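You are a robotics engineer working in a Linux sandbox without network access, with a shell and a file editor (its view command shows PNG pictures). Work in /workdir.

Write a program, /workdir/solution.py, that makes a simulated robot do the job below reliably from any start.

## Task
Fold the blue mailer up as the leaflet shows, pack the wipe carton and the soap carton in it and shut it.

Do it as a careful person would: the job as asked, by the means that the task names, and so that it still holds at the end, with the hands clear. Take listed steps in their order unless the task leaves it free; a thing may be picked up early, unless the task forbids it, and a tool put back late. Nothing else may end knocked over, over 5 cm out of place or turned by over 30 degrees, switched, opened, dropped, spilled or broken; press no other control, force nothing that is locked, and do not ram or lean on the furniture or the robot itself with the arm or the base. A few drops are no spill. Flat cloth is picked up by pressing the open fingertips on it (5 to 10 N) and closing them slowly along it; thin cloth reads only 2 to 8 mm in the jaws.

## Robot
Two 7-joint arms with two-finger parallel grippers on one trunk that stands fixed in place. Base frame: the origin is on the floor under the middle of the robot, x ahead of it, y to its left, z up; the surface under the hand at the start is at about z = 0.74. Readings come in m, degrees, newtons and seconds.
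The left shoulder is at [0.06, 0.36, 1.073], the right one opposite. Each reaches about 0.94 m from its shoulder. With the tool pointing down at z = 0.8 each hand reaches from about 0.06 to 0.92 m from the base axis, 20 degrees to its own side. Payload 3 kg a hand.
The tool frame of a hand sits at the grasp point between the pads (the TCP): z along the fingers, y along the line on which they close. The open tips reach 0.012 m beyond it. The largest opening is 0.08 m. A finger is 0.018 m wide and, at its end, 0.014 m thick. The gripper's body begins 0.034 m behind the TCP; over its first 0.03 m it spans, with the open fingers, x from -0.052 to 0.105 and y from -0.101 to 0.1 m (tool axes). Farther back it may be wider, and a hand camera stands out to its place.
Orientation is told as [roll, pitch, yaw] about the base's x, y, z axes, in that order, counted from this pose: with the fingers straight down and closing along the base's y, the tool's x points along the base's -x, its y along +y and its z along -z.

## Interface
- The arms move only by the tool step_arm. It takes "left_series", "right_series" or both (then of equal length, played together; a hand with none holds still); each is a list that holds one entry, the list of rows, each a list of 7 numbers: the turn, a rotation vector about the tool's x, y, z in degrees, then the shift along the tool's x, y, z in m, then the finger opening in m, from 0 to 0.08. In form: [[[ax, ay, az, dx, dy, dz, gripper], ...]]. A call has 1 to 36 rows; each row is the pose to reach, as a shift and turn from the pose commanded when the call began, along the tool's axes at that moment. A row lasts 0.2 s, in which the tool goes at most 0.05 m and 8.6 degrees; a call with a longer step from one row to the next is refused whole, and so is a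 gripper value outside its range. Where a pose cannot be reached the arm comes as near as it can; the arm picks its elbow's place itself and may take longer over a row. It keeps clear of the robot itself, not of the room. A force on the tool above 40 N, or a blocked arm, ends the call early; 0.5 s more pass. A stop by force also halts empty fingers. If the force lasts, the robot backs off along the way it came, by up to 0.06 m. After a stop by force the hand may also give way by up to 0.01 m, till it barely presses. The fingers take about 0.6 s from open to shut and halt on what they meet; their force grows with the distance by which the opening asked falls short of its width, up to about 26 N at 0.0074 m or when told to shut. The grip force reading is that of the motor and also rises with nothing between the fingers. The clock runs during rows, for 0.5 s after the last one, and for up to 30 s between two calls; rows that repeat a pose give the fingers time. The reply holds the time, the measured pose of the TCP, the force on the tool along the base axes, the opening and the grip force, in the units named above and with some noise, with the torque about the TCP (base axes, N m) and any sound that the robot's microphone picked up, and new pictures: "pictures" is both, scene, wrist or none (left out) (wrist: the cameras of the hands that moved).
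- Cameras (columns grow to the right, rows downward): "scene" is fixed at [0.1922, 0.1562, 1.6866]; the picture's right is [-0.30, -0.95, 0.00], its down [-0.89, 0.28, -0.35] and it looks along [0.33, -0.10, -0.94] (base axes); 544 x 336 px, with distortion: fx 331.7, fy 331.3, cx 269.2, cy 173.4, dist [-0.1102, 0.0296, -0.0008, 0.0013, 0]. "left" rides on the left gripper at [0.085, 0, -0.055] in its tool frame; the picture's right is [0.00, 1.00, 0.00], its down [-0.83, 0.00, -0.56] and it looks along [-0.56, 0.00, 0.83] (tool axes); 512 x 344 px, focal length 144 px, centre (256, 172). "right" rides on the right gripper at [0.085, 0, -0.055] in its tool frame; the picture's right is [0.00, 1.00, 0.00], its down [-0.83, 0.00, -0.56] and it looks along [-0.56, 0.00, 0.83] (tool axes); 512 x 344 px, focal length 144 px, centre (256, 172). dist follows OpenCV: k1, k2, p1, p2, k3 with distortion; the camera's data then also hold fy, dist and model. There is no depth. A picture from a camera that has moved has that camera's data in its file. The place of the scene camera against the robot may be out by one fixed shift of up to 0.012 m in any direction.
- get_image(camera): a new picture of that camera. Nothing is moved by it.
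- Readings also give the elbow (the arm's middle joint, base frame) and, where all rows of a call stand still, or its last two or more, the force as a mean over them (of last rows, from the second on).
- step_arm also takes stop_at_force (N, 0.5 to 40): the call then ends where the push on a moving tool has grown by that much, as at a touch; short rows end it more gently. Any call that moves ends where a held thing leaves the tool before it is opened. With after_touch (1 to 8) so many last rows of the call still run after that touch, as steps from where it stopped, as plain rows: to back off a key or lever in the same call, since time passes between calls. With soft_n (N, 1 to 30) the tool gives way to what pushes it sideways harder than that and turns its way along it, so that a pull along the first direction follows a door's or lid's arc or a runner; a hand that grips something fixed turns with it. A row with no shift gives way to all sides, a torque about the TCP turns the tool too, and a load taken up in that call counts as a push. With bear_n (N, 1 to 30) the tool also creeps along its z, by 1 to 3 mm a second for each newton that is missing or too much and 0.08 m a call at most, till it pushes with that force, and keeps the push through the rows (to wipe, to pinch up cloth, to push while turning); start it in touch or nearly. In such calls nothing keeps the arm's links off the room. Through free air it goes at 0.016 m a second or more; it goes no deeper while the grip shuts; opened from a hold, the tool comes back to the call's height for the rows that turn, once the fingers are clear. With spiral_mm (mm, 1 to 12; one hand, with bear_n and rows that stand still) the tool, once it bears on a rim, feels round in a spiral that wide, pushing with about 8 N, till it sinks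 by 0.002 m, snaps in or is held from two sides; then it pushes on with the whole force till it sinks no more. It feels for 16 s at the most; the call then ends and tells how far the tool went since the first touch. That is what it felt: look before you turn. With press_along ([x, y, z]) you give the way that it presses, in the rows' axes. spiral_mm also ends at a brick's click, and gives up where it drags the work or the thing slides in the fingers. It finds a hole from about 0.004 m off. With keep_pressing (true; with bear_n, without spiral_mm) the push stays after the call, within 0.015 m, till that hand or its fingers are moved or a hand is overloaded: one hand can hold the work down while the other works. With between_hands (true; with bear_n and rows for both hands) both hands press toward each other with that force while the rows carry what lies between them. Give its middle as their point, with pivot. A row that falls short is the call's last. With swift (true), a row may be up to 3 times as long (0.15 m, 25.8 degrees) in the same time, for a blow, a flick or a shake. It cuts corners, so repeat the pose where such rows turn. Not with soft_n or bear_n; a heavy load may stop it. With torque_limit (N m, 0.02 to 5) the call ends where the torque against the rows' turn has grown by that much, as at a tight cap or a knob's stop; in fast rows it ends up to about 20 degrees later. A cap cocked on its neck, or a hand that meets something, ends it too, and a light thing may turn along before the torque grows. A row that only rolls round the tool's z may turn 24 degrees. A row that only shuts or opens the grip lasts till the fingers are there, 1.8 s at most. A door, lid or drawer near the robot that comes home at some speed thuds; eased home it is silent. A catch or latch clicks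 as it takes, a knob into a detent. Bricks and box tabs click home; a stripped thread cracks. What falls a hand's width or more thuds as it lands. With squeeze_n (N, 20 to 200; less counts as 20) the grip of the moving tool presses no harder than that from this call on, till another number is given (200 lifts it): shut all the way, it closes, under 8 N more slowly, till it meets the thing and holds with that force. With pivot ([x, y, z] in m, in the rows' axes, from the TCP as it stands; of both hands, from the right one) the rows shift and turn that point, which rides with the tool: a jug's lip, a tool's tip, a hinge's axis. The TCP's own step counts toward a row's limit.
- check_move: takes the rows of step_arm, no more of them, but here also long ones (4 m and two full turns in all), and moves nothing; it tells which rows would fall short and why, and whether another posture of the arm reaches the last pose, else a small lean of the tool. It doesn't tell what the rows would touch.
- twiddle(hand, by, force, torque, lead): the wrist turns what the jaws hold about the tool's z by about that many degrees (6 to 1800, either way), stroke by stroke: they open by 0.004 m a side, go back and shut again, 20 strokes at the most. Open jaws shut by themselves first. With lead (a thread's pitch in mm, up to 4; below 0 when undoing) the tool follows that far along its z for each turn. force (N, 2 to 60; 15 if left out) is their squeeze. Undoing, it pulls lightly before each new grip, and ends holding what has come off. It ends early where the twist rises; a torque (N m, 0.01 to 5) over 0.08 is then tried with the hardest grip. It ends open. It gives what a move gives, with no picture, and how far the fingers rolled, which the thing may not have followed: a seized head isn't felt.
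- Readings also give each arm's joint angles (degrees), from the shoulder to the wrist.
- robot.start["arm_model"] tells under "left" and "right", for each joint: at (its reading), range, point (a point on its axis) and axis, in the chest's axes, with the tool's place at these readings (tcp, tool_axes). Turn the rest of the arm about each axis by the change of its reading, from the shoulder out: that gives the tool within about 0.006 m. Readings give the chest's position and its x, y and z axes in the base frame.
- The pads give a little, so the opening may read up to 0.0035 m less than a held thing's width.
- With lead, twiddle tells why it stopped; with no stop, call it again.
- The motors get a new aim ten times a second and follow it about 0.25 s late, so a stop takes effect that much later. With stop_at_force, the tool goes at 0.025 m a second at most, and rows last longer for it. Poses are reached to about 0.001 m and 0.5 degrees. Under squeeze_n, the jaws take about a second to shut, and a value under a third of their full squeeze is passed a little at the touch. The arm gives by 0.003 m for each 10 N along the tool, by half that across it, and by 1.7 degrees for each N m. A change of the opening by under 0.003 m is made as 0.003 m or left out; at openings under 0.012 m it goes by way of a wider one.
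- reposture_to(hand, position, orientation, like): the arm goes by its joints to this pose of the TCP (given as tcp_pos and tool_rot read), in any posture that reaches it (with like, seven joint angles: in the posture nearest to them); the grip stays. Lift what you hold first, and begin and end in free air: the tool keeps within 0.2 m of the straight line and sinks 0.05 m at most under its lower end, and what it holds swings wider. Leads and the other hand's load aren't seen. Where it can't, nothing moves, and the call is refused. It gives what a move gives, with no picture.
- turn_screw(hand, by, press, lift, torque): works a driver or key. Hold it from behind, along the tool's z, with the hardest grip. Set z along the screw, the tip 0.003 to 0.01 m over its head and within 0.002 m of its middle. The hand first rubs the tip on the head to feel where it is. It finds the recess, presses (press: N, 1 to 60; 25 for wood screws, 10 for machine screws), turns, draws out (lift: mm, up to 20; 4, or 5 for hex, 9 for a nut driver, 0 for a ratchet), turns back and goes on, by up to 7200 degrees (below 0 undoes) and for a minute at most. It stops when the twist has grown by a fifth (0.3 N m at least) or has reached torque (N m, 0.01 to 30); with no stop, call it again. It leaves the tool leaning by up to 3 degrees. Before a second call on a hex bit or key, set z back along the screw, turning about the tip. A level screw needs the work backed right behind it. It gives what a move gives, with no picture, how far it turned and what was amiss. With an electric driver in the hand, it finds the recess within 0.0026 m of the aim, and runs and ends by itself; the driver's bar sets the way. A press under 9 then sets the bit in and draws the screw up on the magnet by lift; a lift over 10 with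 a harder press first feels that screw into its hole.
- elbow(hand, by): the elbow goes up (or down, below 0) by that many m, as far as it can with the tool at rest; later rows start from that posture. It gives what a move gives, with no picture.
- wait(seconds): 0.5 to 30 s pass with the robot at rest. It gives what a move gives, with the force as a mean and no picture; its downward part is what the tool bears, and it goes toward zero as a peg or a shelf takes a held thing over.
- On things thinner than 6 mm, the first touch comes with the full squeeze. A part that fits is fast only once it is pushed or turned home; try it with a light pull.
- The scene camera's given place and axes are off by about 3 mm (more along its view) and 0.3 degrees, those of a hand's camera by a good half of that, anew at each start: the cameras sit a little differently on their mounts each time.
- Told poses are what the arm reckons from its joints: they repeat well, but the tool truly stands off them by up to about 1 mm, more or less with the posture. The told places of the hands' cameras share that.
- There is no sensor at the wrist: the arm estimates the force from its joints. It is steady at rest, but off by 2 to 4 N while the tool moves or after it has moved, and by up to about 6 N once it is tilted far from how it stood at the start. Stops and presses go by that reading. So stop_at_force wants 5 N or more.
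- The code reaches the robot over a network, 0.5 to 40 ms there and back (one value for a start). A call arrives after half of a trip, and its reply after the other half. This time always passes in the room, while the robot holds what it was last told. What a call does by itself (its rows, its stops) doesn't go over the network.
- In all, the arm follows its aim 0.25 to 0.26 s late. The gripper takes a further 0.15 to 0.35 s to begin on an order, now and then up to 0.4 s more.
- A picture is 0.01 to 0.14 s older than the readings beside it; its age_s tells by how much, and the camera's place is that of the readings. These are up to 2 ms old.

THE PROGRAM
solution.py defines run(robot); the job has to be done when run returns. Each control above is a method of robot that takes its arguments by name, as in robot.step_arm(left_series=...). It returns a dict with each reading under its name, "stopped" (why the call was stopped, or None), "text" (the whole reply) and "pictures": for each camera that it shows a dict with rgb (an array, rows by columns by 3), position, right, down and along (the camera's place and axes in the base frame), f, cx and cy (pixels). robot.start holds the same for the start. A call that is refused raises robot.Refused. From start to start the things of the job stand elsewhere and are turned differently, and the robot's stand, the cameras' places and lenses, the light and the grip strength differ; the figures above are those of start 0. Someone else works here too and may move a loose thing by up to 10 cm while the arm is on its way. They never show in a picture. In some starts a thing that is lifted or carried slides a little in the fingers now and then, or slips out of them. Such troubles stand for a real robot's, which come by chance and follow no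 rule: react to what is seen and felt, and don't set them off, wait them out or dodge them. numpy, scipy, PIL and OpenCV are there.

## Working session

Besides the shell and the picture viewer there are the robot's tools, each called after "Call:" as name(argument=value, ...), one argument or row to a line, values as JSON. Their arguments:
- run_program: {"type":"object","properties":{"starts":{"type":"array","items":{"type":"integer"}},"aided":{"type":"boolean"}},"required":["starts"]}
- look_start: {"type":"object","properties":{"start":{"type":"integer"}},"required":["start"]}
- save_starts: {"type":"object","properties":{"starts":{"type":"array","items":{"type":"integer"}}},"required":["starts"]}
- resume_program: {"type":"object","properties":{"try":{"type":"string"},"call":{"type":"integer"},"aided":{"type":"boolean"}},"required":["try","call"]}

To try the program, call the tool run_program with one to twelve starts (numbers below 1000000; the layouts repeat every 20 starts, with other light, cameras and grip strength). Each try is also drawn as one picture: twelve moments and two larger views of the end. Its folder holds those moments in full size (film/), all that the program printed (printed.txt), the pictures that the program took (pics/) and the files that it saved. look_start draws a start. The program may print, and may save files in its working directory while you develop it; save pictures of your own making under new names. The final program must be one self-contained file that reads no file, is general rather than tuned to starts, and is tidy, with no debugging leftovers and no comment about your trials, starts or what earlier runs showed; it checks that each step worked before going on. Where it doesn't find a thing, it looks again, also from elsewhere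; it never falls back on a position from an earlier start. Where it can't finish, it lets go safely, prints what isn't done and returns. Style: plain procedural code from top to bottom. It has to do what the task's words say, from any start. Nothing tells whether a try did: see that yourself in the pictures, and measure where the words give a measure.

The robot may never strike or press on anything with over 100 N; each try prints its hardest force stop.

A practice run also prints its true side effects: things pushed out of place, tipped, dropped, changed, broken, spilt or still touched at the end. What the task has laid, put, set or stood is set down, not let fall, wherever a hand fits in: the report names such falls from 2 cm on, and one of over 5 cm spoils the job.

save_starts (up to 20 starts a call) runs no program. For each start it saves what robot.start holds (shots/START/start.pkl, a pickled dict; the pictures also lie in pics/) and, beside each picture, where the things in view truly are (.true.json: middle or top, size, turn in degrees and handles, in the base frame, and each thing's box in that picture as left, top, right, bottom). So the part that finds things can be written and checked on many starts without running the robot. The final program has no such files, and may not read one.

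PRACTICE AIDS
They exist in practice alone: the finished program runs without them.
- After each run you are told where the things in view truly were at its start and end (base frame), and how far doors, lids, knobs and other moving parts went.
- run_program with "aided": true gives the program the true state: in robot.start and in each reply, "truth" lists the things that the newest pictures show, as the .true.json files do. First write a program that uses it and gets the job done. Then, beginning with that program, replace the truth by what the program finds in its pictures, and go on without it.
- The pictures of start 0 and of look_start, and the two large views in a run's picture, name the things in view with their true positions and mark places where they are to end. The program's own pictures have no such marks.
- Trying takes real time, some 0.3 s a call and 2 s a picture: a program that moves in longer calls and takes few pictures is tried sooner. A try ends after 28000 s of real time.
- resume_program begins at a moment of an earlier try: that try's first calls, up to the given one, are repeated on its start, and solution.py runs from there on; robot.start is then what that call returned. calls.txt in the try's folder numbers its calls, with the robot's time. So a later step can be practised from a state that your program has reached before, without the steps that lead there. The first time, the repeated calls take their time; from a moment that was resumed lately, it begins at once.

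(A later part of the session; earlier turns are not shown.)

Call:
run_program(
  starts=[309,320,321,326,330,335,339,347],
  aided=true,
)

```text
start 309: the program ran to its end; ended at 866 s after 443 calls; force stops 0; side effects: none; picture: runs/077_start309/film.png
truly, at the start (base frame, m): blue mailer middle [0.39, 0.02, 0.741], turned -96.0 degrees; wipe carton middle [0.553, 0.263, 0.749], turned 18.0 degrees; blue mailer inside top [0.394, 0.019, 0.743], turned -96.0 degrees; soap carton middle [0.586, -0.223, 0.749], turned 156.0 degrees; blue mailer right back ear middle [0.469, -0.119, 0.741], turned to 0.0 degrees (shut 90.0, open 0.0); blue mailer right lid wing middle [0.566, -0.117, 0.741], turned to 0.0 degrees (shut 90.0, open 0.0); yellow t-shirt middle [0.521, 0.45, 0.772], its own corners (two of the hem, then the upper outer ends) [[0.442, 0.445, 0.741], [0.514, 0.454, 0.741], [0.57, 0.351, 0.741], [0.466, 0.526, 0.741]], the middle of its top edge [0.605, 0.427, 0.745], 20% lying open; blue mailer right wall top middle [0.371, -0.149, 0.741], turned to 0.0 degrees (shut 90.0, open 0.0); blue mailer right inner wall middle [0.367, -0.183, 0.741], turned to 0.0 degrees (shut 90.0, open 0.0); blue mailer right outer wall middle [0.375, -0.115, 0.741], turned to 0.0 degrees (shut 90.0, open 0.0); blue mailer lid middle [0.578, -0.002, 0.741], turned to -0.0 degrees (shut 90.0, open 0.0); blue mailer back wall middle [0.485, 0.009, 0.741], turned to -0.0 degrees (shut 90.0, open 0.0); blue mailer left inner wall middle [0.413, 0.222, 0.741], turned to 0.0 degrees (shut 90.0, open 0.0); blue mailer left back ear middle [0.498, 0.137, 0.741], turned to 0.0 degrees (shut 90.0, open 0.0); blue mailer left wall top middle [0.409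, 0.188, 0.741], turned to 0.0 degrees (shut 90.0, open 0.0); blue mailer tuck flap middle [0.668, -0.012, 0.741], turned to -0.0 degrees (shut 90.0, open 0.0)
truly, at the end (base frame, m): blue mailer right wall top middle [0.426, -0.101, 0.805], turned to 87.9 degrees (shut 90.0, open 0.0); blue mailer left wall top middle [0.418, 0.1, 0.805], turned to 89.1 degrees (shut 90.0, open 0.0); blue mailer right outer wall middle [0.426, -0.104, 0.773], turned to 89.6 degrees (shut 90.0, open 0.0); blue mailer left outer wall middle [0.418, 0.103, 0.773], turned to 89.6 degrees (shut 90.0, open 0.0); blue mailer right inner wall middle [0.426, -0.097, 0.774], turned to 91.4 degrees (shut 90.0, open 0.0); blue mailer left lid wing middle [0.418, 0.091, 0.779], turned to 90.0 degrees (shut 90.0, open 0.0); blue mailer left inner wall middle [0.419, 0.096, 0.774], turned to 90.3 degrees (shut 90.0, open 0.0); yellow t-shirt middle [0.521, 0.45, 0.772], its own corners (two of the hem, then the upper outer ends) [[0.442, 0.445, 0.741], [0.514, 0.454, 0.741], [0.57, 0.351, 0.741], [0.466, 0.526, 0.741]], the middle of its top edge [0.605, 0.427, 0.745], 20% lying open; blue mailer lid middle [0.423, 0.0, 0.803], turned to 90.5 degrees (shut 90.0, open 0.0); blue mailer front wall middle [0.358, -0.003, 0.773], turned to 89.3 degrees (shut 90.0, open 0.0); blue mailer back wall middle [0.486, 0.002, 0.773], turned to 91.1 degrees (shut 90.0, open 0.0)
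truly, parts that move: blue mailer right back ear turns from 90 (shut) to 0 (open) degrees: 0 at the start, -1.2 to 142.9 on the way, 89.6 at the end; blue mailer right lid wing turns from 90 (shut) to 0 (open) degrees: 0 at the start, 0 to 154.9 on the way, 89.8 at the end; blue mailer right wall top turns from 90 (shut) to 0 (open) degrees: 0 at the start, -0.4 to 96.5 on the way, 87.9 at the end; blue mailer right inner wall turns from 90 (shut) to 0 (open) degrees: 0 at the start, 0 to 112 on the way, 91.4 at the end; blue mailer right outer wall turns from 90 (shut) to 0 (open) degrees: 0 at the start, 0 to 90 on the way, 89.6 at the end; blue mailer lid turns from 90 (shut) to 0 (open) degrees: -0 at the start, -3.5 to 91 on the way, 90.5 at the end; blue mailer back wall turns from 90 (shut) to 0 (open) degrees: -0 at the start, -0 to 136.7 on the way, 91.1 at the end; blue mailer left inner wall turns from 90 (shut) to 0 (open) degrees: 0 at the start, 0 to 108.4 on the way, 90.3 at the end
slid 0.5 slid 1.0 Trying to shut the lid: provoked
The mailer is folded, packed and shut.
lid 90.5 90.5

start 320: the program ran to its end; ended at 878 s after 441 calls; force stops 0; side effects: none; picture: runs/077_start320/film.png
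truly, at the start (base frame, m): blue mailer middle [0.433, 0.154, 0.741], turned -115.0 degrees; wipe carton middle [0.698, 0.298, 0.749], turned -179.0 degrees; blue mailer inside top [0.437, 0.152, 0.743], turned -115.0 degrees; soap carton middle [0.604, -0.175, 0.749], turned -128.0 degrees; blue mailer left front ear middle [0.401, 0.31, 0.741], turned to -0.0 degrees (shut 90.0, open 0.0); blue mailer left wall top middle [0.504, 0.308, 0.741], turned to 0.0 degrees (shut 90.0, open 0.0); blue mailer left outer wall middle [0.489, 0.276, 0.741], turned to 0.0 degrees (shut 90.0, open 0.0); blue mailer left inner wall middle [0.518, 0.339, 0.741], turned to 0.0 degrees (shut 90.0, open 0.0); blue mailer left back ear middle [0.572, 0.231, 0.741], turned to 0.0 degrees (shut 90.0, open 0.0); blue mailer front wall middle [0.346, 0.193, 0.741], turned to 0.0 degrees (shut 90.0, open 0.0); yellow t-shirt middle [0.571, 0.5, 0.772], its own corners (two of the hem, then the upper outer ends) [[0.492, 0.495, 0.741], [0.564, 0.504, 0.741], [0.62, 0.401, 0.741], [0.516, 0.576, 0.741]], the middle of its top edge [0.655, 0.477, 0.745], 20% lying open; blue mailer back wall middle [0.52, 0.114, 0.741], turned to -0.0 degrees (shut 90.0, open 0.0); blue mailer right lid wing middle [0.558, -0.031, 0.741], turned to 0.0 degrees (shut 90.0, open 0.0); blue mailer left lid wing middle [0.654, 0.179, 0.741], turned to 0.0 degrees (shut 90.0, open 0.0); blue mailer right back ear middle [0.465, -0.003, 0.741], turned to 0.0 degrees (shut 90.0, open 0.0); blue mailer right front ear middle [0.294, 0.076, 0.741], turned to -0.0 degrees (shut 90.0, open 0.0)
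truly, at the end (base frame, m): blue mailer right wall top middle [0.418, -0.101, 0.805], turned to 86.5 degrees (shut 90.0, open 0.0); blue mailer left wall top middle [0.42, 0.099, 0.805], turned to 89.9 degrees (shut 90.0, open 0.0); blue mailer right outer wall middle [0.418, -0.104, 0.773], turned to 89.6 degrees (shut 90.0, open 0.0); blue mailer left outer wall middle [0.42, 0.103, 0.773], turned to 89.6 degrees (shut 90.0, open 0.0); blue mailer right inner wall middle [0.418, -0.097, 0.774], turned to 92.9 degrees (shut 90.0, open 0.0); blue mailer left inner wall middle [0.42, 0.096, 0.773], turned to 89.5 degrees (shut 90.0, open 0.0); blue mailer lid middle [0.419, -0.001, 0.803], turned to 90.6 degrees (shut 90.0, open 0.0); blue mailer tuck flap middle [0.358, 0.0, 0.773], turned to 89.9 degrees (shut 90.0, open 0.0); blue mailer front wall middle [0.355, 0.0, 0.773], turned to 89.3 degrees (shut 90.0, open 0.0); blue mailer back wall middle [0.482, -0.001, 0.773], turned to 91.1 degrees (shut 90.0, open 0.0); yellow t-shirt middle [0.571, 0.5, 0.772], its own corners (two of the hem, then the upper outer ends) [[0.492, 0.495, 0.741], [0.564, 0.504, 0.741], [0.62, 0.401, 0.741], [0.516, 0.576, 0.741]], the middle of its top edge [0.655, 0.477, 0.745], 20% lying open
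truly, parts that move: blue mailer left front ear turns from 90 (shut) to 0 (open) degrees: -0 at the start, -13.4 to 143.1 on the way, 89.6 at the end; blue mailer left wall top turns from 90 (shut) to 0 (open) degrees: 0 at the start, -0.2 to 98.1 on the way, 89.9 at the end; blue mailer left outer wall turns from 90 (shut) to 0 (open) degrees: 0 at the start, 0 to 90.3 on the way, 89.6 at the end; blue mailer left inner wall turns from 90 (shut) to 0 (open) degrees: 0 at the start, 0 to 103.3 on the way, 89.5 at the end; blue mailer left back ear turns from 90 (shut) to 0 (open) degrees: 0 at the start, -1.2 to 142.9 on the way, 89.6 at the end; blue mailer front wall turns from 90 (shut) to 0 (open) degrees: 0 at the start, 0 to 142.6 on the way, 89.3 at the end; blue mailer back wall turns from 90 (shut) to 0 (open) degrees: -0 at the start, -0 to 136.5 on the way, 91.1 at the end; blue mailer right lid wing turns from 90 (shut) to 0 (open) degrees: 0 at the start, 0 to 156.7 on the way, 91.3 at the end
slid -0.5 slid 0.0 Trying to shut the lid: provoked
The mailer is folded, packed and shut.
lid 90.6 90.6

start 321: the program ran to its end; ended at 799 s after 419 calls; force stops 0; side effects: none; picture: runs/077_start321/film.png
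truly, at the start (base frame, m): blue mailer middle [0.437, -0.04, 0.741], turned -78.0 degrees; wipe carton middle [0.693, 0.226, 0.749], turned 105.0 degrees; blue mailer inside top [0.441, -0.04, 0.743], turned -78.0 degrees; soap carton middle [0.655, -0.266, 0.749], turned 4.0 degrees; yellow t-shirt middle [0.571, 0.399, 0.772], its own corners (two of the hem, then the upper outer ends) [[0.492, 0.395, 0.741], [0.564, 0.403, 0.741], [0.62, 0.301, 0.741], [0.516, 0.476, 0.741]], the middle of its top edge [0.655, 0.377, 0.745], 20% lying open; blue mailer left lid wing middle [0.6, 0.112, 0.741], turned to 0.0 degrees (shut 90.0, open 0.0); blue mailer left back ear middle [0.503, 0.105, 0.741], turned to 0.0 degrees (shut 90.0, open 0.0); blue mailer right inner wall middle [0.479, -0.24, 0.741], turned to 0.0 degrees (shut 90.0, open 0.0); blue mailer right wall top middle [0.472, -0.207, 0.741], turned to 0.0 degrees (shut 90.0, open 0.0); blue mailer tuck flap middle [0.711, 0.017, 0.741], turned to -0.0 degrees (shut 90.0, open 0.0); blue mailer right back ear middle [0.556, -0.147, 0.741], turned to 0.0 degrees (shut 90.0, open 0.0); blue mailer right outer wall middle [0.465, -0.172, 0.741], turned to 0.0 degrees (shut 90.0, open 0.0); blue mailer lid middle [0.622, -0.001, 0.741], turned to -0.0 degrees (shut 90.0, open 0.0); blue mailer left inner wall middle [0.395, 0.159, 0.741], turned to 0.0 degrees (shut 90.0, open 0.0); blue mailer left wall top middle [0.402, 0.126, 0.741], turned to 0.0 degrees (shut 90.0, open 0.0); blue mailer right lid wing middle [0.647, -0.114, 0.741], turned to 0.0 degrees (shut 90.0, open 0.0)
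truly, at the end (base frame, m): blue mailer left wall top middle [0.414, 0.1, 0.805], turned to 89.4 degrees (shut 90.0, open 0.0); blue mailer right wall top middle [0.419, -0.1, 0.805], turned to 88.0 degrees (shut 90.0, open 0.0); blue mailer left outer wall middle [0.414, 0.104, 0.773], turned to 89.6 degrees (shut 90.0, open 0.0); blue mailer right outer wall middle [0.419, -0.103, 0.773], turned to 89.6 degrees (shut 90.0, open 0.0); blue mailer left inner wall middle [0.414, 0.097, 0.774], turned to 89.9 degrees (shut 90.0, open 0.0); blue mailer right lid wing middle [0.419, -0.092, 0.779], turned to 90.2 degrees (shut 90.0, open 0.0); blue mailer right inner wall middle [0.419, -0.096, 0.774], turned to 91.4 degrees (shut 90.0, open 0.0); yellow t-shirt middle [0.571, 0.399, 0.772], its own corners (two of the hem, then the upper outer ends) [[0.492, 0.395, 0.741], [0.564, 0.403, 0.741], [0.62, 0.301, 0.741], [0.516, 0.476, 0.741]], the middle of its top edge [0.655, 0.377, 0.745], 20% lying open; blue mailer lid middle [0.417, 0.0, 0.802], turned to 90.9 degrees (shut 90.0, open 0.0); blue mailer front wall middle [0.352, -0.001, 0.773], turned to 89.4 degrees (shut 90.0, open 0.0)
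truly, parts that move: blue mailer left lid wing turns from 90 (shut) to 0 (open) degrees: 0 at the start, 0 to 156 on the way, 90.6 at the end; blue mailer left back ear turns from 90 (shut) to 0 (open) degrees: 0 at the start, -2.8 to 144.3 on the way, 89.6 at the end; blue mailer right inner wall turns from 90 (shut) to 0 (open) degrees: 0 at the start, 0 to 111 on the way, 91.4 at the end; blue mailer right wall top turns from 90 (shut) to 0 (open) degrees: 0 at the start, -0.3 to 97.3 on the way, 88 at the end; blue mailer tuck flap turns from 90 (shut) to 0 (open) degrees: -0 at the start, -0.4 to 155.2 on the way, 90.5 at the end; blue mailer right back ear turns from 90 (shut) to 0 (open) degrees: 0 at the start, -1.2 to 144.3 on the way, 89.6 at the end; blue mailer right outer wall turns from 90 (shut) to 0 (open) degrees: 0 at the start, -0.2 to 90.6 on the way, 89.6 at the end; blue mailer lid turns from 90 (shut) to 0 (open) degrees: -0 at the start, -3.7 to 90.9 on the way, 90.9 at the end
slid 0.5 slid 1.0 Trying to shut the lid: provoked
The mailer is folded, packed and shut.
lid 90.9 90.9

start 326: the program ran to its end; ended at 854 s after 429 calls; force stops 0; side effects: none; picture: runs/077_start326/film.png
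truly, at the start (base frame, m): blue mailer middle [0.433, 0.148, 0.741], turned -119.0 degrees; wipe carton middle [0.678, 0.304, 0.749], turned -16.0 degrees; blue mailer inside top [0.436, 0.146, 0.743], turned -119.0 degrees; soap carton middle [0.684, -0.187, 0.749], turned 9.0 degrees; blue mailer left inner wall middle [0.533, 0.326, 0.741], turned to 0.0 degrees (shut 90.0, open 0.0); yellow t-shirt middle [0.571, 0.5, 0.772], its own corners (two of the hem, then the upper outer ends) [[0.492, 0.495, 0.741], [0.564, 0.504, 0.741], [0.62, 0.401, 0.741], [0.516, 0.576, 0.741]], the middle of its top edge [0.655, 0.477, 0.745], 20% lying open; blue mailer left wall top middle [0.516, 0.296, 0.741], turned to 0.0 degrees (shut 90.0, open 0.0); blue mailer left outer wall middle [0.499, 0.266, 0.741], turned to 0.0 degrees (shut 90.0, open 0.0); blue mailer left front ear middle [0.414, 0.307, 0.741], turned to -0.0 degrees (shut 90.0, open 0.0); blue mailer right lid wing middle [0.543, -0.046, 0.741], turned to 0.0 degrees (shut 90.0, open 0.0); blue mailer left back ear middle [0.578, 0.214, 0.741], turned to 0.0 degrees (shut 90.0, open 0.0); blue mailer right back ear middle [0.452, -0.01, 0.741], turned to 0.0 degrees (shut 90.0, open 0.0); blue mailer tuck flap middle [0.677, 0.011, 0.741], turned to -0.0 degrees (shut 90.0, open 0.0); blue mailer lid middle [0.598, 0.056, 0.741], turned to -0.0 degrees (shut 90.0, open 0.0); blue mailer front wall middle [0.35, 0.195, 0.741], turned to 0.0 degrees (shut 90.0, open 0.0); blue mailer left lid wing middle [0.656, 0.156, 0.741], turned to 0.0 degrees (shut 90.0, open 0.0)
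truly, at the end (base frame, m): blue mailer right wall top middle [0.417, -0.1, 0.805], turned to 89.2 degrees (shut 90.0, open 0.0); blue mailer left wall top middle [0.418, 0.101, 0.805], turned to 89.3 degrees (shut 90.0, open 0.0); blue mailer right outer wall middle [0.417, -0.103, 0.773], turned to 89.6 degrees (shut 90.0, open 0.0); blue mailer left outer wall middle [0.418, 0.104, 0.773], turned to 89.6 degrees (shut 90.0, open 0.0); blue mailer right inner wall middle [0.417, -0.096, 0.774], turned to 90.2 degrees (shut 90.0, open 0.0); blue mailer left inner wall middle [0.418, 0.097, 0.774], turned to 90.1 degrees (shut 90.0, open 0.0); blue mailer lid middle [0.418, 0.001, 0.802], turned to 90.9 degrees (shut 90.0, open 0.0); blue mailer front wall middle [0.353, 0.001, 0.773], turned to 89.3 degrees (shut 90.0, open 0.0); yellow t-shirt middle [0.571, 0.5, 0.772], its own corners (two of the hem, then the upper outer ends) [[0.492, 0.495, 0.741], [0.564, 0.504, 0.741], [0.62, 0.401, 0.741], [0.516, 0.576, 0.741]], the middle of its top edge [0.655, 0.477, 0.745], 20% lying open
truly, parts that move: blue mailer left inner wall turns from 90 (shut) to 0 (open) degrees: 0 at the start, 0 to 109.5 on the way, 90.1 at the end; blue mailer left wall top turns from 90 (shut) to 0 (open) degrees: 0 at the start, -0.5 to 98.1 on the way, 89.3 at the end; blue mailer left outer wall turns from 90 (shut) to 0 (open) degrees: 0 at the start, 0 to 90 on the way, 89.6 at the end; blue mailer left front ear turns from 90 (shut) to 0 (open) degrees: -0 at the start, -12.9 to 144.9 on the way, 89.6 at the end; blue mailer right lid wing turns from 90 (shut) to 0 (open) degrees: 0 at the start, 0 to 154.5 on the way, 89.8 at the end; blue mailer left back ear turns from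 90 (shut) to 0 (open) degrees: 0 at the start, -1.1 to 142.7 on the way, 89.6 at the end; blue mailer right back ear turns from 90 (shut) to 0 (open) degrees: 0 at the start, -3.1 to 143.8 on the way, 89.6 at the end; blue mailer tuck flap turns from 90 (shut) to 0 (open) degrees: -0 at the start, -0.7 to 154.4 on the way, 89.9 at the end
slid 1.5 slid 2.0 Trying to shut the lid: provoked
The mailer is folded, packed and shut.
lid 90.9 90.9

start 330: the program ran to its end; ended at 852 s after 426 calls; force stops 0; side effects: none; picture: runs/077_start330/film.png
truly, at the start (base frame, m): blue mailer middle [0.424, -0.037, 0.741], turned -87.0 degrees; wipe carton middle [0.615, 0.174, 0.749], turned -20.0 degrees; blue mailer inside top [0.428, -0.036, 0.743], turned -87.0 degrees; soap carton middle [0.552, -0.275, 0.749], turned 7.0 degrees; blue mailer left inner wall middle [0.414, 0.167, 0.741], turned to 0.0 degrees (shut 90.0, open 0.0); blue mailer left wall top middle [0.416, 0.133, 0.741], turned to 0.0 degrees (shut 90.0, open 0.0); blue mailer left back ear middle [0.512, 0.097, 0.741], turned to 0.0 degrees (shut 90.0, open 0.0); yellow t-shirt middle [0.521, 0.4, 0.772], its own corners (two of the hem, then the upper outer ends) [[0.442, 0.395, 0.741], [0.514, 0.404, 0.741], [0.57, 0.301, 0.741], [0.466, 0.476, 0.741]], the middle of its top edge [0.605, 0.377, 0.745], 20% lying open; blue mailer left outer wall middle [0.417, 0.098, 0.741], turned to 0.0 degrees (shut 90.0, open 0.0); blue mailer right inner wall middle [0.435, -0.241, 0.741], turned to 0.0 degrees (shut 90.0, open 0.0); blue mailer left lid wing middle [0.609, 0.088, 0.741], turned to 0.0 degrees (shut 90.0, open 0.0); blue mailer right back ear middle [0.525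, -0.16, 0.741], turned to 0.0 degrees (shut 90.0, open 0.0); blue mailer right wall top middle [0.433, -0.206, 0.741], turned to 0.0 degrees (shut 90.0, open 0.0); blue mailer right outer wall middle [0.431, -0.171, 0.741], turned to 0.0 degrees (shut 90.0, open 0.0); blue mailer right lid wing middle [0.621, -0.142, 0.741], turned to 0.0 degrees (shut 90.0, open 0.0); blue mailer left front ear middle [0.324, 0.087, 0.741], turned to -0.0 degrees (shut 90.0, open 0.0)
truly, at the end (base frame, m): blue mailer right wall top middle [0.442, -0.083, 0.805], turned to 88.0 degrees (shut 90.0, open 0.0); blue mailer left wall top middle [0.444, 0.118, 0.805], turned to 89.4 degrees (shut 90.0, open 0.0); blue mailer right outer wall middle [0.442, -0.086, 0.773], turned to 89.6 degrees (shut 90.0, open 0.0); blue mailer left outer wall middle [0.444, 0.121, 0.773], turned to 89.6 degrees (shut 90.0, open 0.0); blue mailer right inner wall middle [0.442, -0.079, 0.774], turned to 91.3 degrees (shut 90.0, open 0.0); blue mailer left lid wing middle [0.443, 0.11, 0.779], turned to 90.2 degrees (shut 90.0, open 0.0); blue mailer left inner wall middle [0.444, 0.114, 0.774], turned to 89.9 degrees (shut 90.0, open 0.0); yellow t-shirt middle [0.521, 0.4, 0.772], its own corners (two of the hem, then the upper outer ends) [[0.442, 0.395, 0.741], [0.514, 0.404, 0.741], [0.57, 0.301, 0.741], [0.466, 0.476, 0.741]], the middle of its top edge [0.605, 0.377, 0.745], 20% lying open; blue mailer lid middle [0.443, 0.018, 0.802], turned to 90.9 degrees (shut 90.0, open 0.0); blue mailer front wall middle [0.378, 0.018, 0.773], turned to 89.2 degrees (shut 90.0, open 0.0); blue mailer back wall middle [0.506, 0.017, 0.773], turned to 91.2 degrees (shut 90.0, open 0.0); folded yellow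 t-shirt middle [0.548, 0.661, 0.771], turned -89.0 degrees; mailer leaflet middle [0.835, -0.057, 0.873], turned -92.0 degrees; folded yellow t-shirt middle [0.558, 0.665, 0.75], turned -91.0 degrees
truly, parts that move: blue mailer left inner wall turns from 90 (shut) to 0 (open) degrees: 0 at the start, 0 to 102.5 on the way, 89.9 at the end; blue mailer left wall top turns from 90 (shut) to 0 (open) degrees: 0 at the start, -0.2 to 98.1 on the way, 89.4 at the end; blue mailer left back ear turns from 90 (shut) to 0 (open) degrees: 0 at the start, -3.1 to 143.8 on the way, 89.6 at the end; blue mailer left outer wall turns from 90 (shut) to 0 (open) degrees: 0 at the start, -0.6 to 89.8 on the way, 89.6 at the end; blue mailer right inner wall turns from 90 (shut) to 0 (open) degrees: 0 at the start, 0 to 110 on the way, 91.3 at the end; blue mailer left lid wing turns from 90 (shut) to 0 (open) degrees: 0 at the start, -0.1 to 155.3 on the way, 90.2 at the end; blue mailer right back ear turns from 90 (shut) to 0 (open) degrees: 0 at the start, -1.3 to 143.6 on the way, 89.6 at the end; blue mailer right wall top turns from 90 (shut) to 0 (open) degrees: 0 at the start, -0.3 to 97.1 on the way, 88 at the end
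slid 2.0 slid 2.0 The mailer is folded, packed and shut.
lid 90.9 90.9

start 335: the program ran to its end; ended at 808 s after 403 calls; force stops 0; side effects: none; picture: runs/077_start335/film.png
truly, at the start (base frame, m): blue mailer middle [0.521, 0.033, 0.741], turned -94.0 degrees; wipe carton middle [0.698, 0.233, 0.749], turned -3.0 degrees; blue mailer inside top [0.525, 0.033, 0.743], turned -94.0 degrees; soap carton middle [0.724, -0.224, 0.749], turned 115.0 degrees; blue mailer left inner wall middle [0.533, 0.237, 0.741], turned to 0.0 degrees (shut 90.0, open 0.0); blue mailer left back ear middle [0.623, 0.155, 0.741], turned to 0.0 degrees (shut 90.0, open 0.0); blue mailer left wall top middle [0.531, 0.202, 0.741], turned to 0.0 degrees (shut 90.0, open 0.0); blue mailer left outer wall middle [0.529, 0.168, 0.741], turned to 0.0 degrees (shut 90.0, open 0.0); yellow t-shirt middle [0.621, 0.449, 0.772], its own corners (two of the hem, then the upper outer ends) [[0.542, 0.445, 0.741], [0.614, 0.453, 0.741], [0.67, 0.351, 0.741], [0.566, 0.526, 0.741]], the middle of its top edge [0.705, 0.427, 0.745], 20% lying open; blue mailer left lid wing middle [0.718, 0.136, 0.741], turned to 0.0 degrees (shut 90.0, open 0.0); blue mailer right inner wall middle [0.508, -0.171, 0.741], turned to 0.0 degrees (shut 90.0, open 0.0); blue mailer right wall top middle [0.51, -0.137, 0.741], turned to 0.0 degrees (shut 90.0, open 0.0); blue mailer right outer wall middle [0.512, -0.102, 0.741], turned to 0.0 degrees (shut 90.0, open 0.0); blue mailer right front ear middle [0.419, -0.09, 0.741], turned to -0.0 degrees (shut 90.0, open 0.0); blue mailer left front ear middle [0.435, 0.167, 0.741], turned to -0.0 degrees (shut 90.0, open 0.0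); blue mailer right back ear middle [0.607, -0.101, 0.741], turned to 0.0 degrees (shut 90.0, open 0.0)
truly, at the end (base frame, m): blue mailer left wall top middle [0.415, 0.127, 0.805], turned to 90.1 degrees (shut 90.0, open 0.0); blue mailer right wall top middle [0.426, -0.073, 0.805], turned to 87.7 degrees (shut 90.0, open 0.0); blue mailer left outer wall middle [0.415, 0.131, 0.773], turned to 89.6 degrees (shut 90.0, open 0.0); blue mailer right outer wall middle [0.426, -0.076, 0.773], turned to 89.6 degrees (shut 90.0, open 0.0); blue mailer left inner wall middle [0.416, 0.123, 0.773], turned to 89.3 degrees (shut 90.0, open 0.0); blue mailer right lid wing middle [0.425, -0.065, 0.779], turned to 89.5 degrees (shut 90.0, open 0.0); blue mailer right inner wall middle [0.426, -0.069, 0.774], turned to 91.6 degrees (shut 90.0, open 0.0); blue mailer lid middle [0.421, 0.027, 0.802], turned to 90.9 degrees (shut 90.0, open 0.0); blue mailer front wall middle [0.356, 0.024, 0.773], turned to 89.2 degrees (shut 90.0, open 0.0); blue mailer back wall middle [0.484, 0.031, 0.773], turned to 91.2 degrees (shut 90.0, open 0.0); yellow t-shirt middle [0.621, 0.449, 0.772], its own corners (two of the hem, then the upper outer ends) [[0.542, 0.445, 0.741], [0.614, 0.453, 0.741], [0.67, 0.351, 0.741], [0.566, 0.526, 0.741]], the middle of its top edge [0.705, 0.427, 0.745], 20% lying open
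truly, parts that move: blue mailer left inner wall turns from 90 (shut) to 0 (open) degrees: 0 at the start, 0 to 106.8 on the way, 89.3 at the end; blue mailer left back ear turns from 90 (shut) to 0 (open) degrees: 0 at the start, -3 to 142.9 on the way, 89.6 at the end; blue mailer left wall top turns from 90 (shut) to 0 (open) degrees: 0 at the start, -0.5 to 98.6 on the way, 90.1 at the end; blue mailer left outer wall turns from 90 (shut) to 0 (open) degrees: 0 at the start, 0 to 90.4 on the way, 89.6 at the end; blue mailer left lid wing turns from 90 (shut) to 0 (open) degrees: 0 at the start, 0 to 154.8 on the way, 90 at the end; blue mailer right inner wall turns from 90 (shut) to 0 (open) degrees: 0 at the start, 0 to 106.3 on the way, 91.6 at the end; blue mailer right wall top turns from 90 (shut) to 0 (open) degrees: 0 at the start, -0.4 to 88.4 on the way, 87.7 at the end; blue mailer right outer wall turns from 90 (shut) to 0 (open) degrees: 0 at the start, 0 to 89.8 on the way, 89.6 at the end
slid -2.0 slid 0.5 Trying to shut the lid: provoked
The mailer is folded, packed and shut.
lid 90.9 90.9

start 339: the program ran to its end; ended at 820 s after 403 calls; force stops 0; side effects: none; picture: runs/077_start339/film.png
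truly, at the start (base frame, m): blue mailer middle [0.449, 0.003, 0.741], turned -109.0 degrees; wipe carton middle [0.65, 0.205, 0.749], turned 92.0 degrees; blue mailer inside top [0.453, 0.001, 0.743], turned -109.0 degrees; soap carton middle [0.677, -0.283, 0.749], turned -10.0 degrees; blue mailer left inner wall middle [0.517, 0.195, 0.741], turned to 0.0 degrees (shut 90.0, open 0.0); yellow t-shirt middle [0.571, 0.4, 0.772], its own corners (two of the hem, then the upper outer ends) [[0.492, 0.395, 0.741], [0.564, 0.404, 0.741], [0.62, 0.301, 0.741], [0.516, 0.476, 0.741]], the middle of its top edge [0.655, 0.377, 0.745], 20% lying open; blue mailer left wall top middle [0.505, 0.163, 0.741], turned to 0.0 degrees (shut 90.0, open 0.0); blue mailer left back ear middle [0.58, 0.093, 0.741], turned to 0.0 degrees (shut 90.0, open 0.0); blue mailer left outer wall middle [0.494, 0.13, 0.741], turned to 0.0 degrees (shut 90.0, open 0.0); blue mailer right lid wing middle [0.59, -0.17, 0.741], turned to 0.0 degrees (shut 90.0, open 0.0); blue mailer left lid wing middle [0.667, 0.048, 0.741], turned to 0.0 degrees (shut 90.0, open 0.0); blue mailer right back ear middle [0.495, -0.15, 0.741], turned to 0.0 degrees (shut 90.0, open 0.0); blue mailer left front ear middle [0.403, 0.155, 0.741], turned to -0.0 degrees (shut 90.0, open 0.0); blue mailer lid middle [0.627, -0.06, 0.741], turned to -0.0 degrees (shut 90.0, open 0.0); blue mailer tuck flap middle [0.713, -0.09, 0.741], turned to -0.0 degrees (shut 90.0, open 0.0); blue mailer back wall middle [0.539, -0.029, 0.741], turned to -0.0 degrees (shut 90.0, open 0.0)
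truly, at the end (base frame, m): blue mailer right wall top middle [0.434, -0.103, 0.805], turned to 88.0 degrees (shut 90.0, open 0.0); blue mailer left wall top middle [0.436, 0.097, 0.805], turned to 89.6 degrees (shut 90.0, open 0.0); blue mailer right outer wall middle [0.434, -0.107, 0.773], turned to 89.6 degrees (shut 90.0, open 0.0); blue mailer left outer wall middle [0.436, 0.1, 0.773], turned to 89.6 degrees (shut 90.0, open 0.0); blue mailer right inner wall middle [0.434, -0.1, 0.774], turned to 91.3 degrees (shut 90.0, open 0.0); blue mailer left inner wall middle [0.436, 0.093, 0.774], turned to 89.8 degrees (shut 90.0, open 0.0); yellow t-shirt middle [0.571, 0.4, 0.772], its own corners (two of the hem, then the upper outer ends) [[0.492, 0.395, 0.741], [0.564, 0.404, 0.741], [0.62, 0.301, 0.741], [0.516, 0.476, 0.741]], the middle of its top edge [0.655, 0.377, 0.745], 20% lying open; blue mailer lid middle [0.435, -0.003, 0.802], turned to 90.8 degrees (shut 90.0, open 0.0); blue mailer front wall middle [0.371, -0.002, 0.773], turned to 89.2 degrees (shut 90.0, open 0.0); blue mailer back wall middle [0.498, -0.004, 0.773], turned to 91.2 degrees (shut 90.0, open 0.0)
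truly, parts that move: blue mailer left inner wall turns from 90 (shut) to 0 (open) degrees: 0 at the start, 0 to 108.2 on the way, 89.8 at the end; blue mailer left wall top turns from 90 (shut) to 0 (open) degrees: 0 at the start, -0.3 to 98.1 on the way, 89.6 at the end; blue mailer left back ear turns from 90 (shut) to 0 (open) degrees: 0 at the start, -3 to 143.5 on the way, 89.6 at the end; blue mailer left outer wall turns from 90 (shut) to 0 (open) degrees: 0 at the start, 0 to 89.9 on the way, 89.6 at the end; blue mailer right lid wing turns from 90 (shut) to 0 (open) degrees: 0 at the start, 0 to 155.4 on the way, 90.3 at the end; blue mailer left lid wing turns from 90 (shut) to 0 (open) degrees: 0 at the start, 0 to 155.6 on the way, 90.5 at the end; blue mailer right back ear turns from 90 (shut) to 0 (open) degrees: 0 at the start, -1.2 to 143.3 on the way, 89.6 at the end; blue mailer left front ear turns from 90 (shut) to 0 (open) degrees: -0 at the start, -14.4 to 144.7 on the way, 89.6 at the end
slid 0.5 slid 1.5 pressing hard
The mailer is folded, packed and shut.
lid 90.8 90.8

start 347: the program ran to its end; ended at 790 s after 378 calls; force stops 0; side effects: none; picture: runs/077_start347/film.png
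truly, at the start (base frame, m): blue mailer middle [0.411, 0.022, 0.741], turned -90.0 degrees; wipe carton middle [0.592, 0.223, 0.749], turned -19.0 degrees; blue mailer inside top [0.415, 0.022, 0.743], turned -90.0 degrees; soap carton middle [0.639, -0.241, 0.749], turned 6.0 degrees; blue mailer right lid wing middle [0.602, -0.094, 0.741], turned to 0.0 degrees (shut 90.0, open 0.0); blue mailer right back ear middle [0.505, -0.107, 0.741], turned to 0.0 degrees (shut 90.0, open 0.0); blue mailer right inner wall middle [0.411, -0.182, 0.741], turned to 0.0 degrees (shut 90.0, open 0.0); blue mailer right wall top middle [0.411, -0.148, 0.741], turned to 0.0 degrees (shut 90.0, open 0.0); blue mailer right outer wall middle [0.411, -0.113, 0.741], turned to 0.0 degrees (shut 90.0, open 0.0); blue mailer lid middle [0.601, 0.022, 0.741], turned to 0.0 degrees (shut 90.0, open 0.0); blue mailer back wall middle [0.507, 0.022, 0.741], turned to -0.0 degrees (shut 90.0, open 0.0); mailer leaflet middle [0.832, -0.052, 0.873], turned -91.0 degrees; blue mailer tuck flap middle [0.691, 0.022, 0.741], turned to -0.0 degrees (shut 90.0, open 0.0); yellow t-shirt middle [0.521, 0.399, 0.772], its own corners (two of the hem, then the upper outer ends) [[0.442, 0.395, 0.741], [0.514, 0.403, 0.741], [0.57, 0.301, 0.741], [0.466, 0.476, 0.741]], the middle of its top edge [0.605, 0.377, 0.745], 20% lying open; blue mailer left lid wing middle [0.602, 0.137, 0.741], turned to 0.0 degrees (shut 90.0, open 0.0); blue mailer left back ear middle [0.505, 0.151, 0.741], turned to 0.0 degrees (shut 90.0, open 0.0)
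truly, at the end (base frame, m): blue mailer right wall top middle [0.429, -0.101, 0.805], turned to 87.3 degrees (shut 90.0, open 0.0); blue mailer left wall top middle [0.424, 0.1, 0.805], turned to 89.3 degrees (shut 90.0, open 0.0); blue mailer right outer wall middle [0.429, -0.104, 0.773], turned to 89.6 degrees (shut 90.0, open 0.0); blue mailer left outer wall middle [0.424, 0.103, 0.773], turned to 89.6 degrees (shut 90.0, open 0.0); blue mailer right lid wing middle [0.428, -0.093, 0.779], turned to 89.1 degrees (shut 90.0, open 0.0); blue mailer right inner wall middle [0.429, -0.097, 0.774], turned to 92.0 degrees (shut 90.0, open 0.0); blue mailer left inner wall middle [0.424, 0.096, 0.774], turned to 90.0 degrees (shut 90.0, open 0.0); blue mailer left lid wing middle [0.424, 0.091, 0.779], turned to 90.4 degrees (shut 90.0, open 0.0); yellow t-shirt middle [0.521, 0.399, 0.772], its own corners (two of the hem, then the upper outer ends) [[0.442, 0.395, 0.741], [0.514, 0.403, 0.741], [0.57, 0.301, 0.741], [0.466, 0.476, 0.741]], the middle of its top edge [0.605, 0.377, 0.745], 20% lying open; blue mailer lid middle [0.427, 0.0, 0.802], turned to 90.9 degrees (shut 90.0, open 0.0); blue mailer front wall middle [0.362, -0.002, 0.773], turned to 89.3 degrees (shut 90.0, open 0.0); blue mailer back wall middle [0.49, 0.001, 0.773], turned to 91.1 degrees (shut 90.0, open 0.0)
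truly, parts that move: blue mailer right lid wing turns from 90 (shut) to 0 (open) degrees: 0 at the start, 0 to 153.2 on the way, 89.1 at the end; blue mailer right back ear turns from 90 (shut) to 0 (open) degrees: 0 at the start, -1.2 to 143.9 on the way, 89.6 at the end; blue mailer right inner wall turns from 90 (shut) to 0 (open) degrees: 0 at the start, 0 to 110.7 on the way, 92 at the end; blue mailer right wall top turns from 90 (shut) to 0 (open) degrees: 0 at the start, -0.4 to 96.9 on the way, 87.3 at the end; blue mailer right outer wall turns from 90 (shut) to 0 (open) degrees: 0 at the start, 0 to 90 on the way, 89.6 at the end; blue mailer lid turns from 90 (shut) to 0 (open) degrees: 0 at the start, -3.6 to 91.3 on the way, 90.9 at the end; blue mailer back wall turns from 90 (shut) to 0 (open) degrees: -0 at the start, -0 to 136.6 on the way, 91.1 at the end; blue mailer tuck flap turns from 90 (shut) to 0 (open) degrees: -0 at the start, -0.6 to 154.6 on the way, 89.7 at the end
slid 0.5 slid 2.5 pressing hard
The mailer is folded, packed and shut.
lid 90.9 90.9
```

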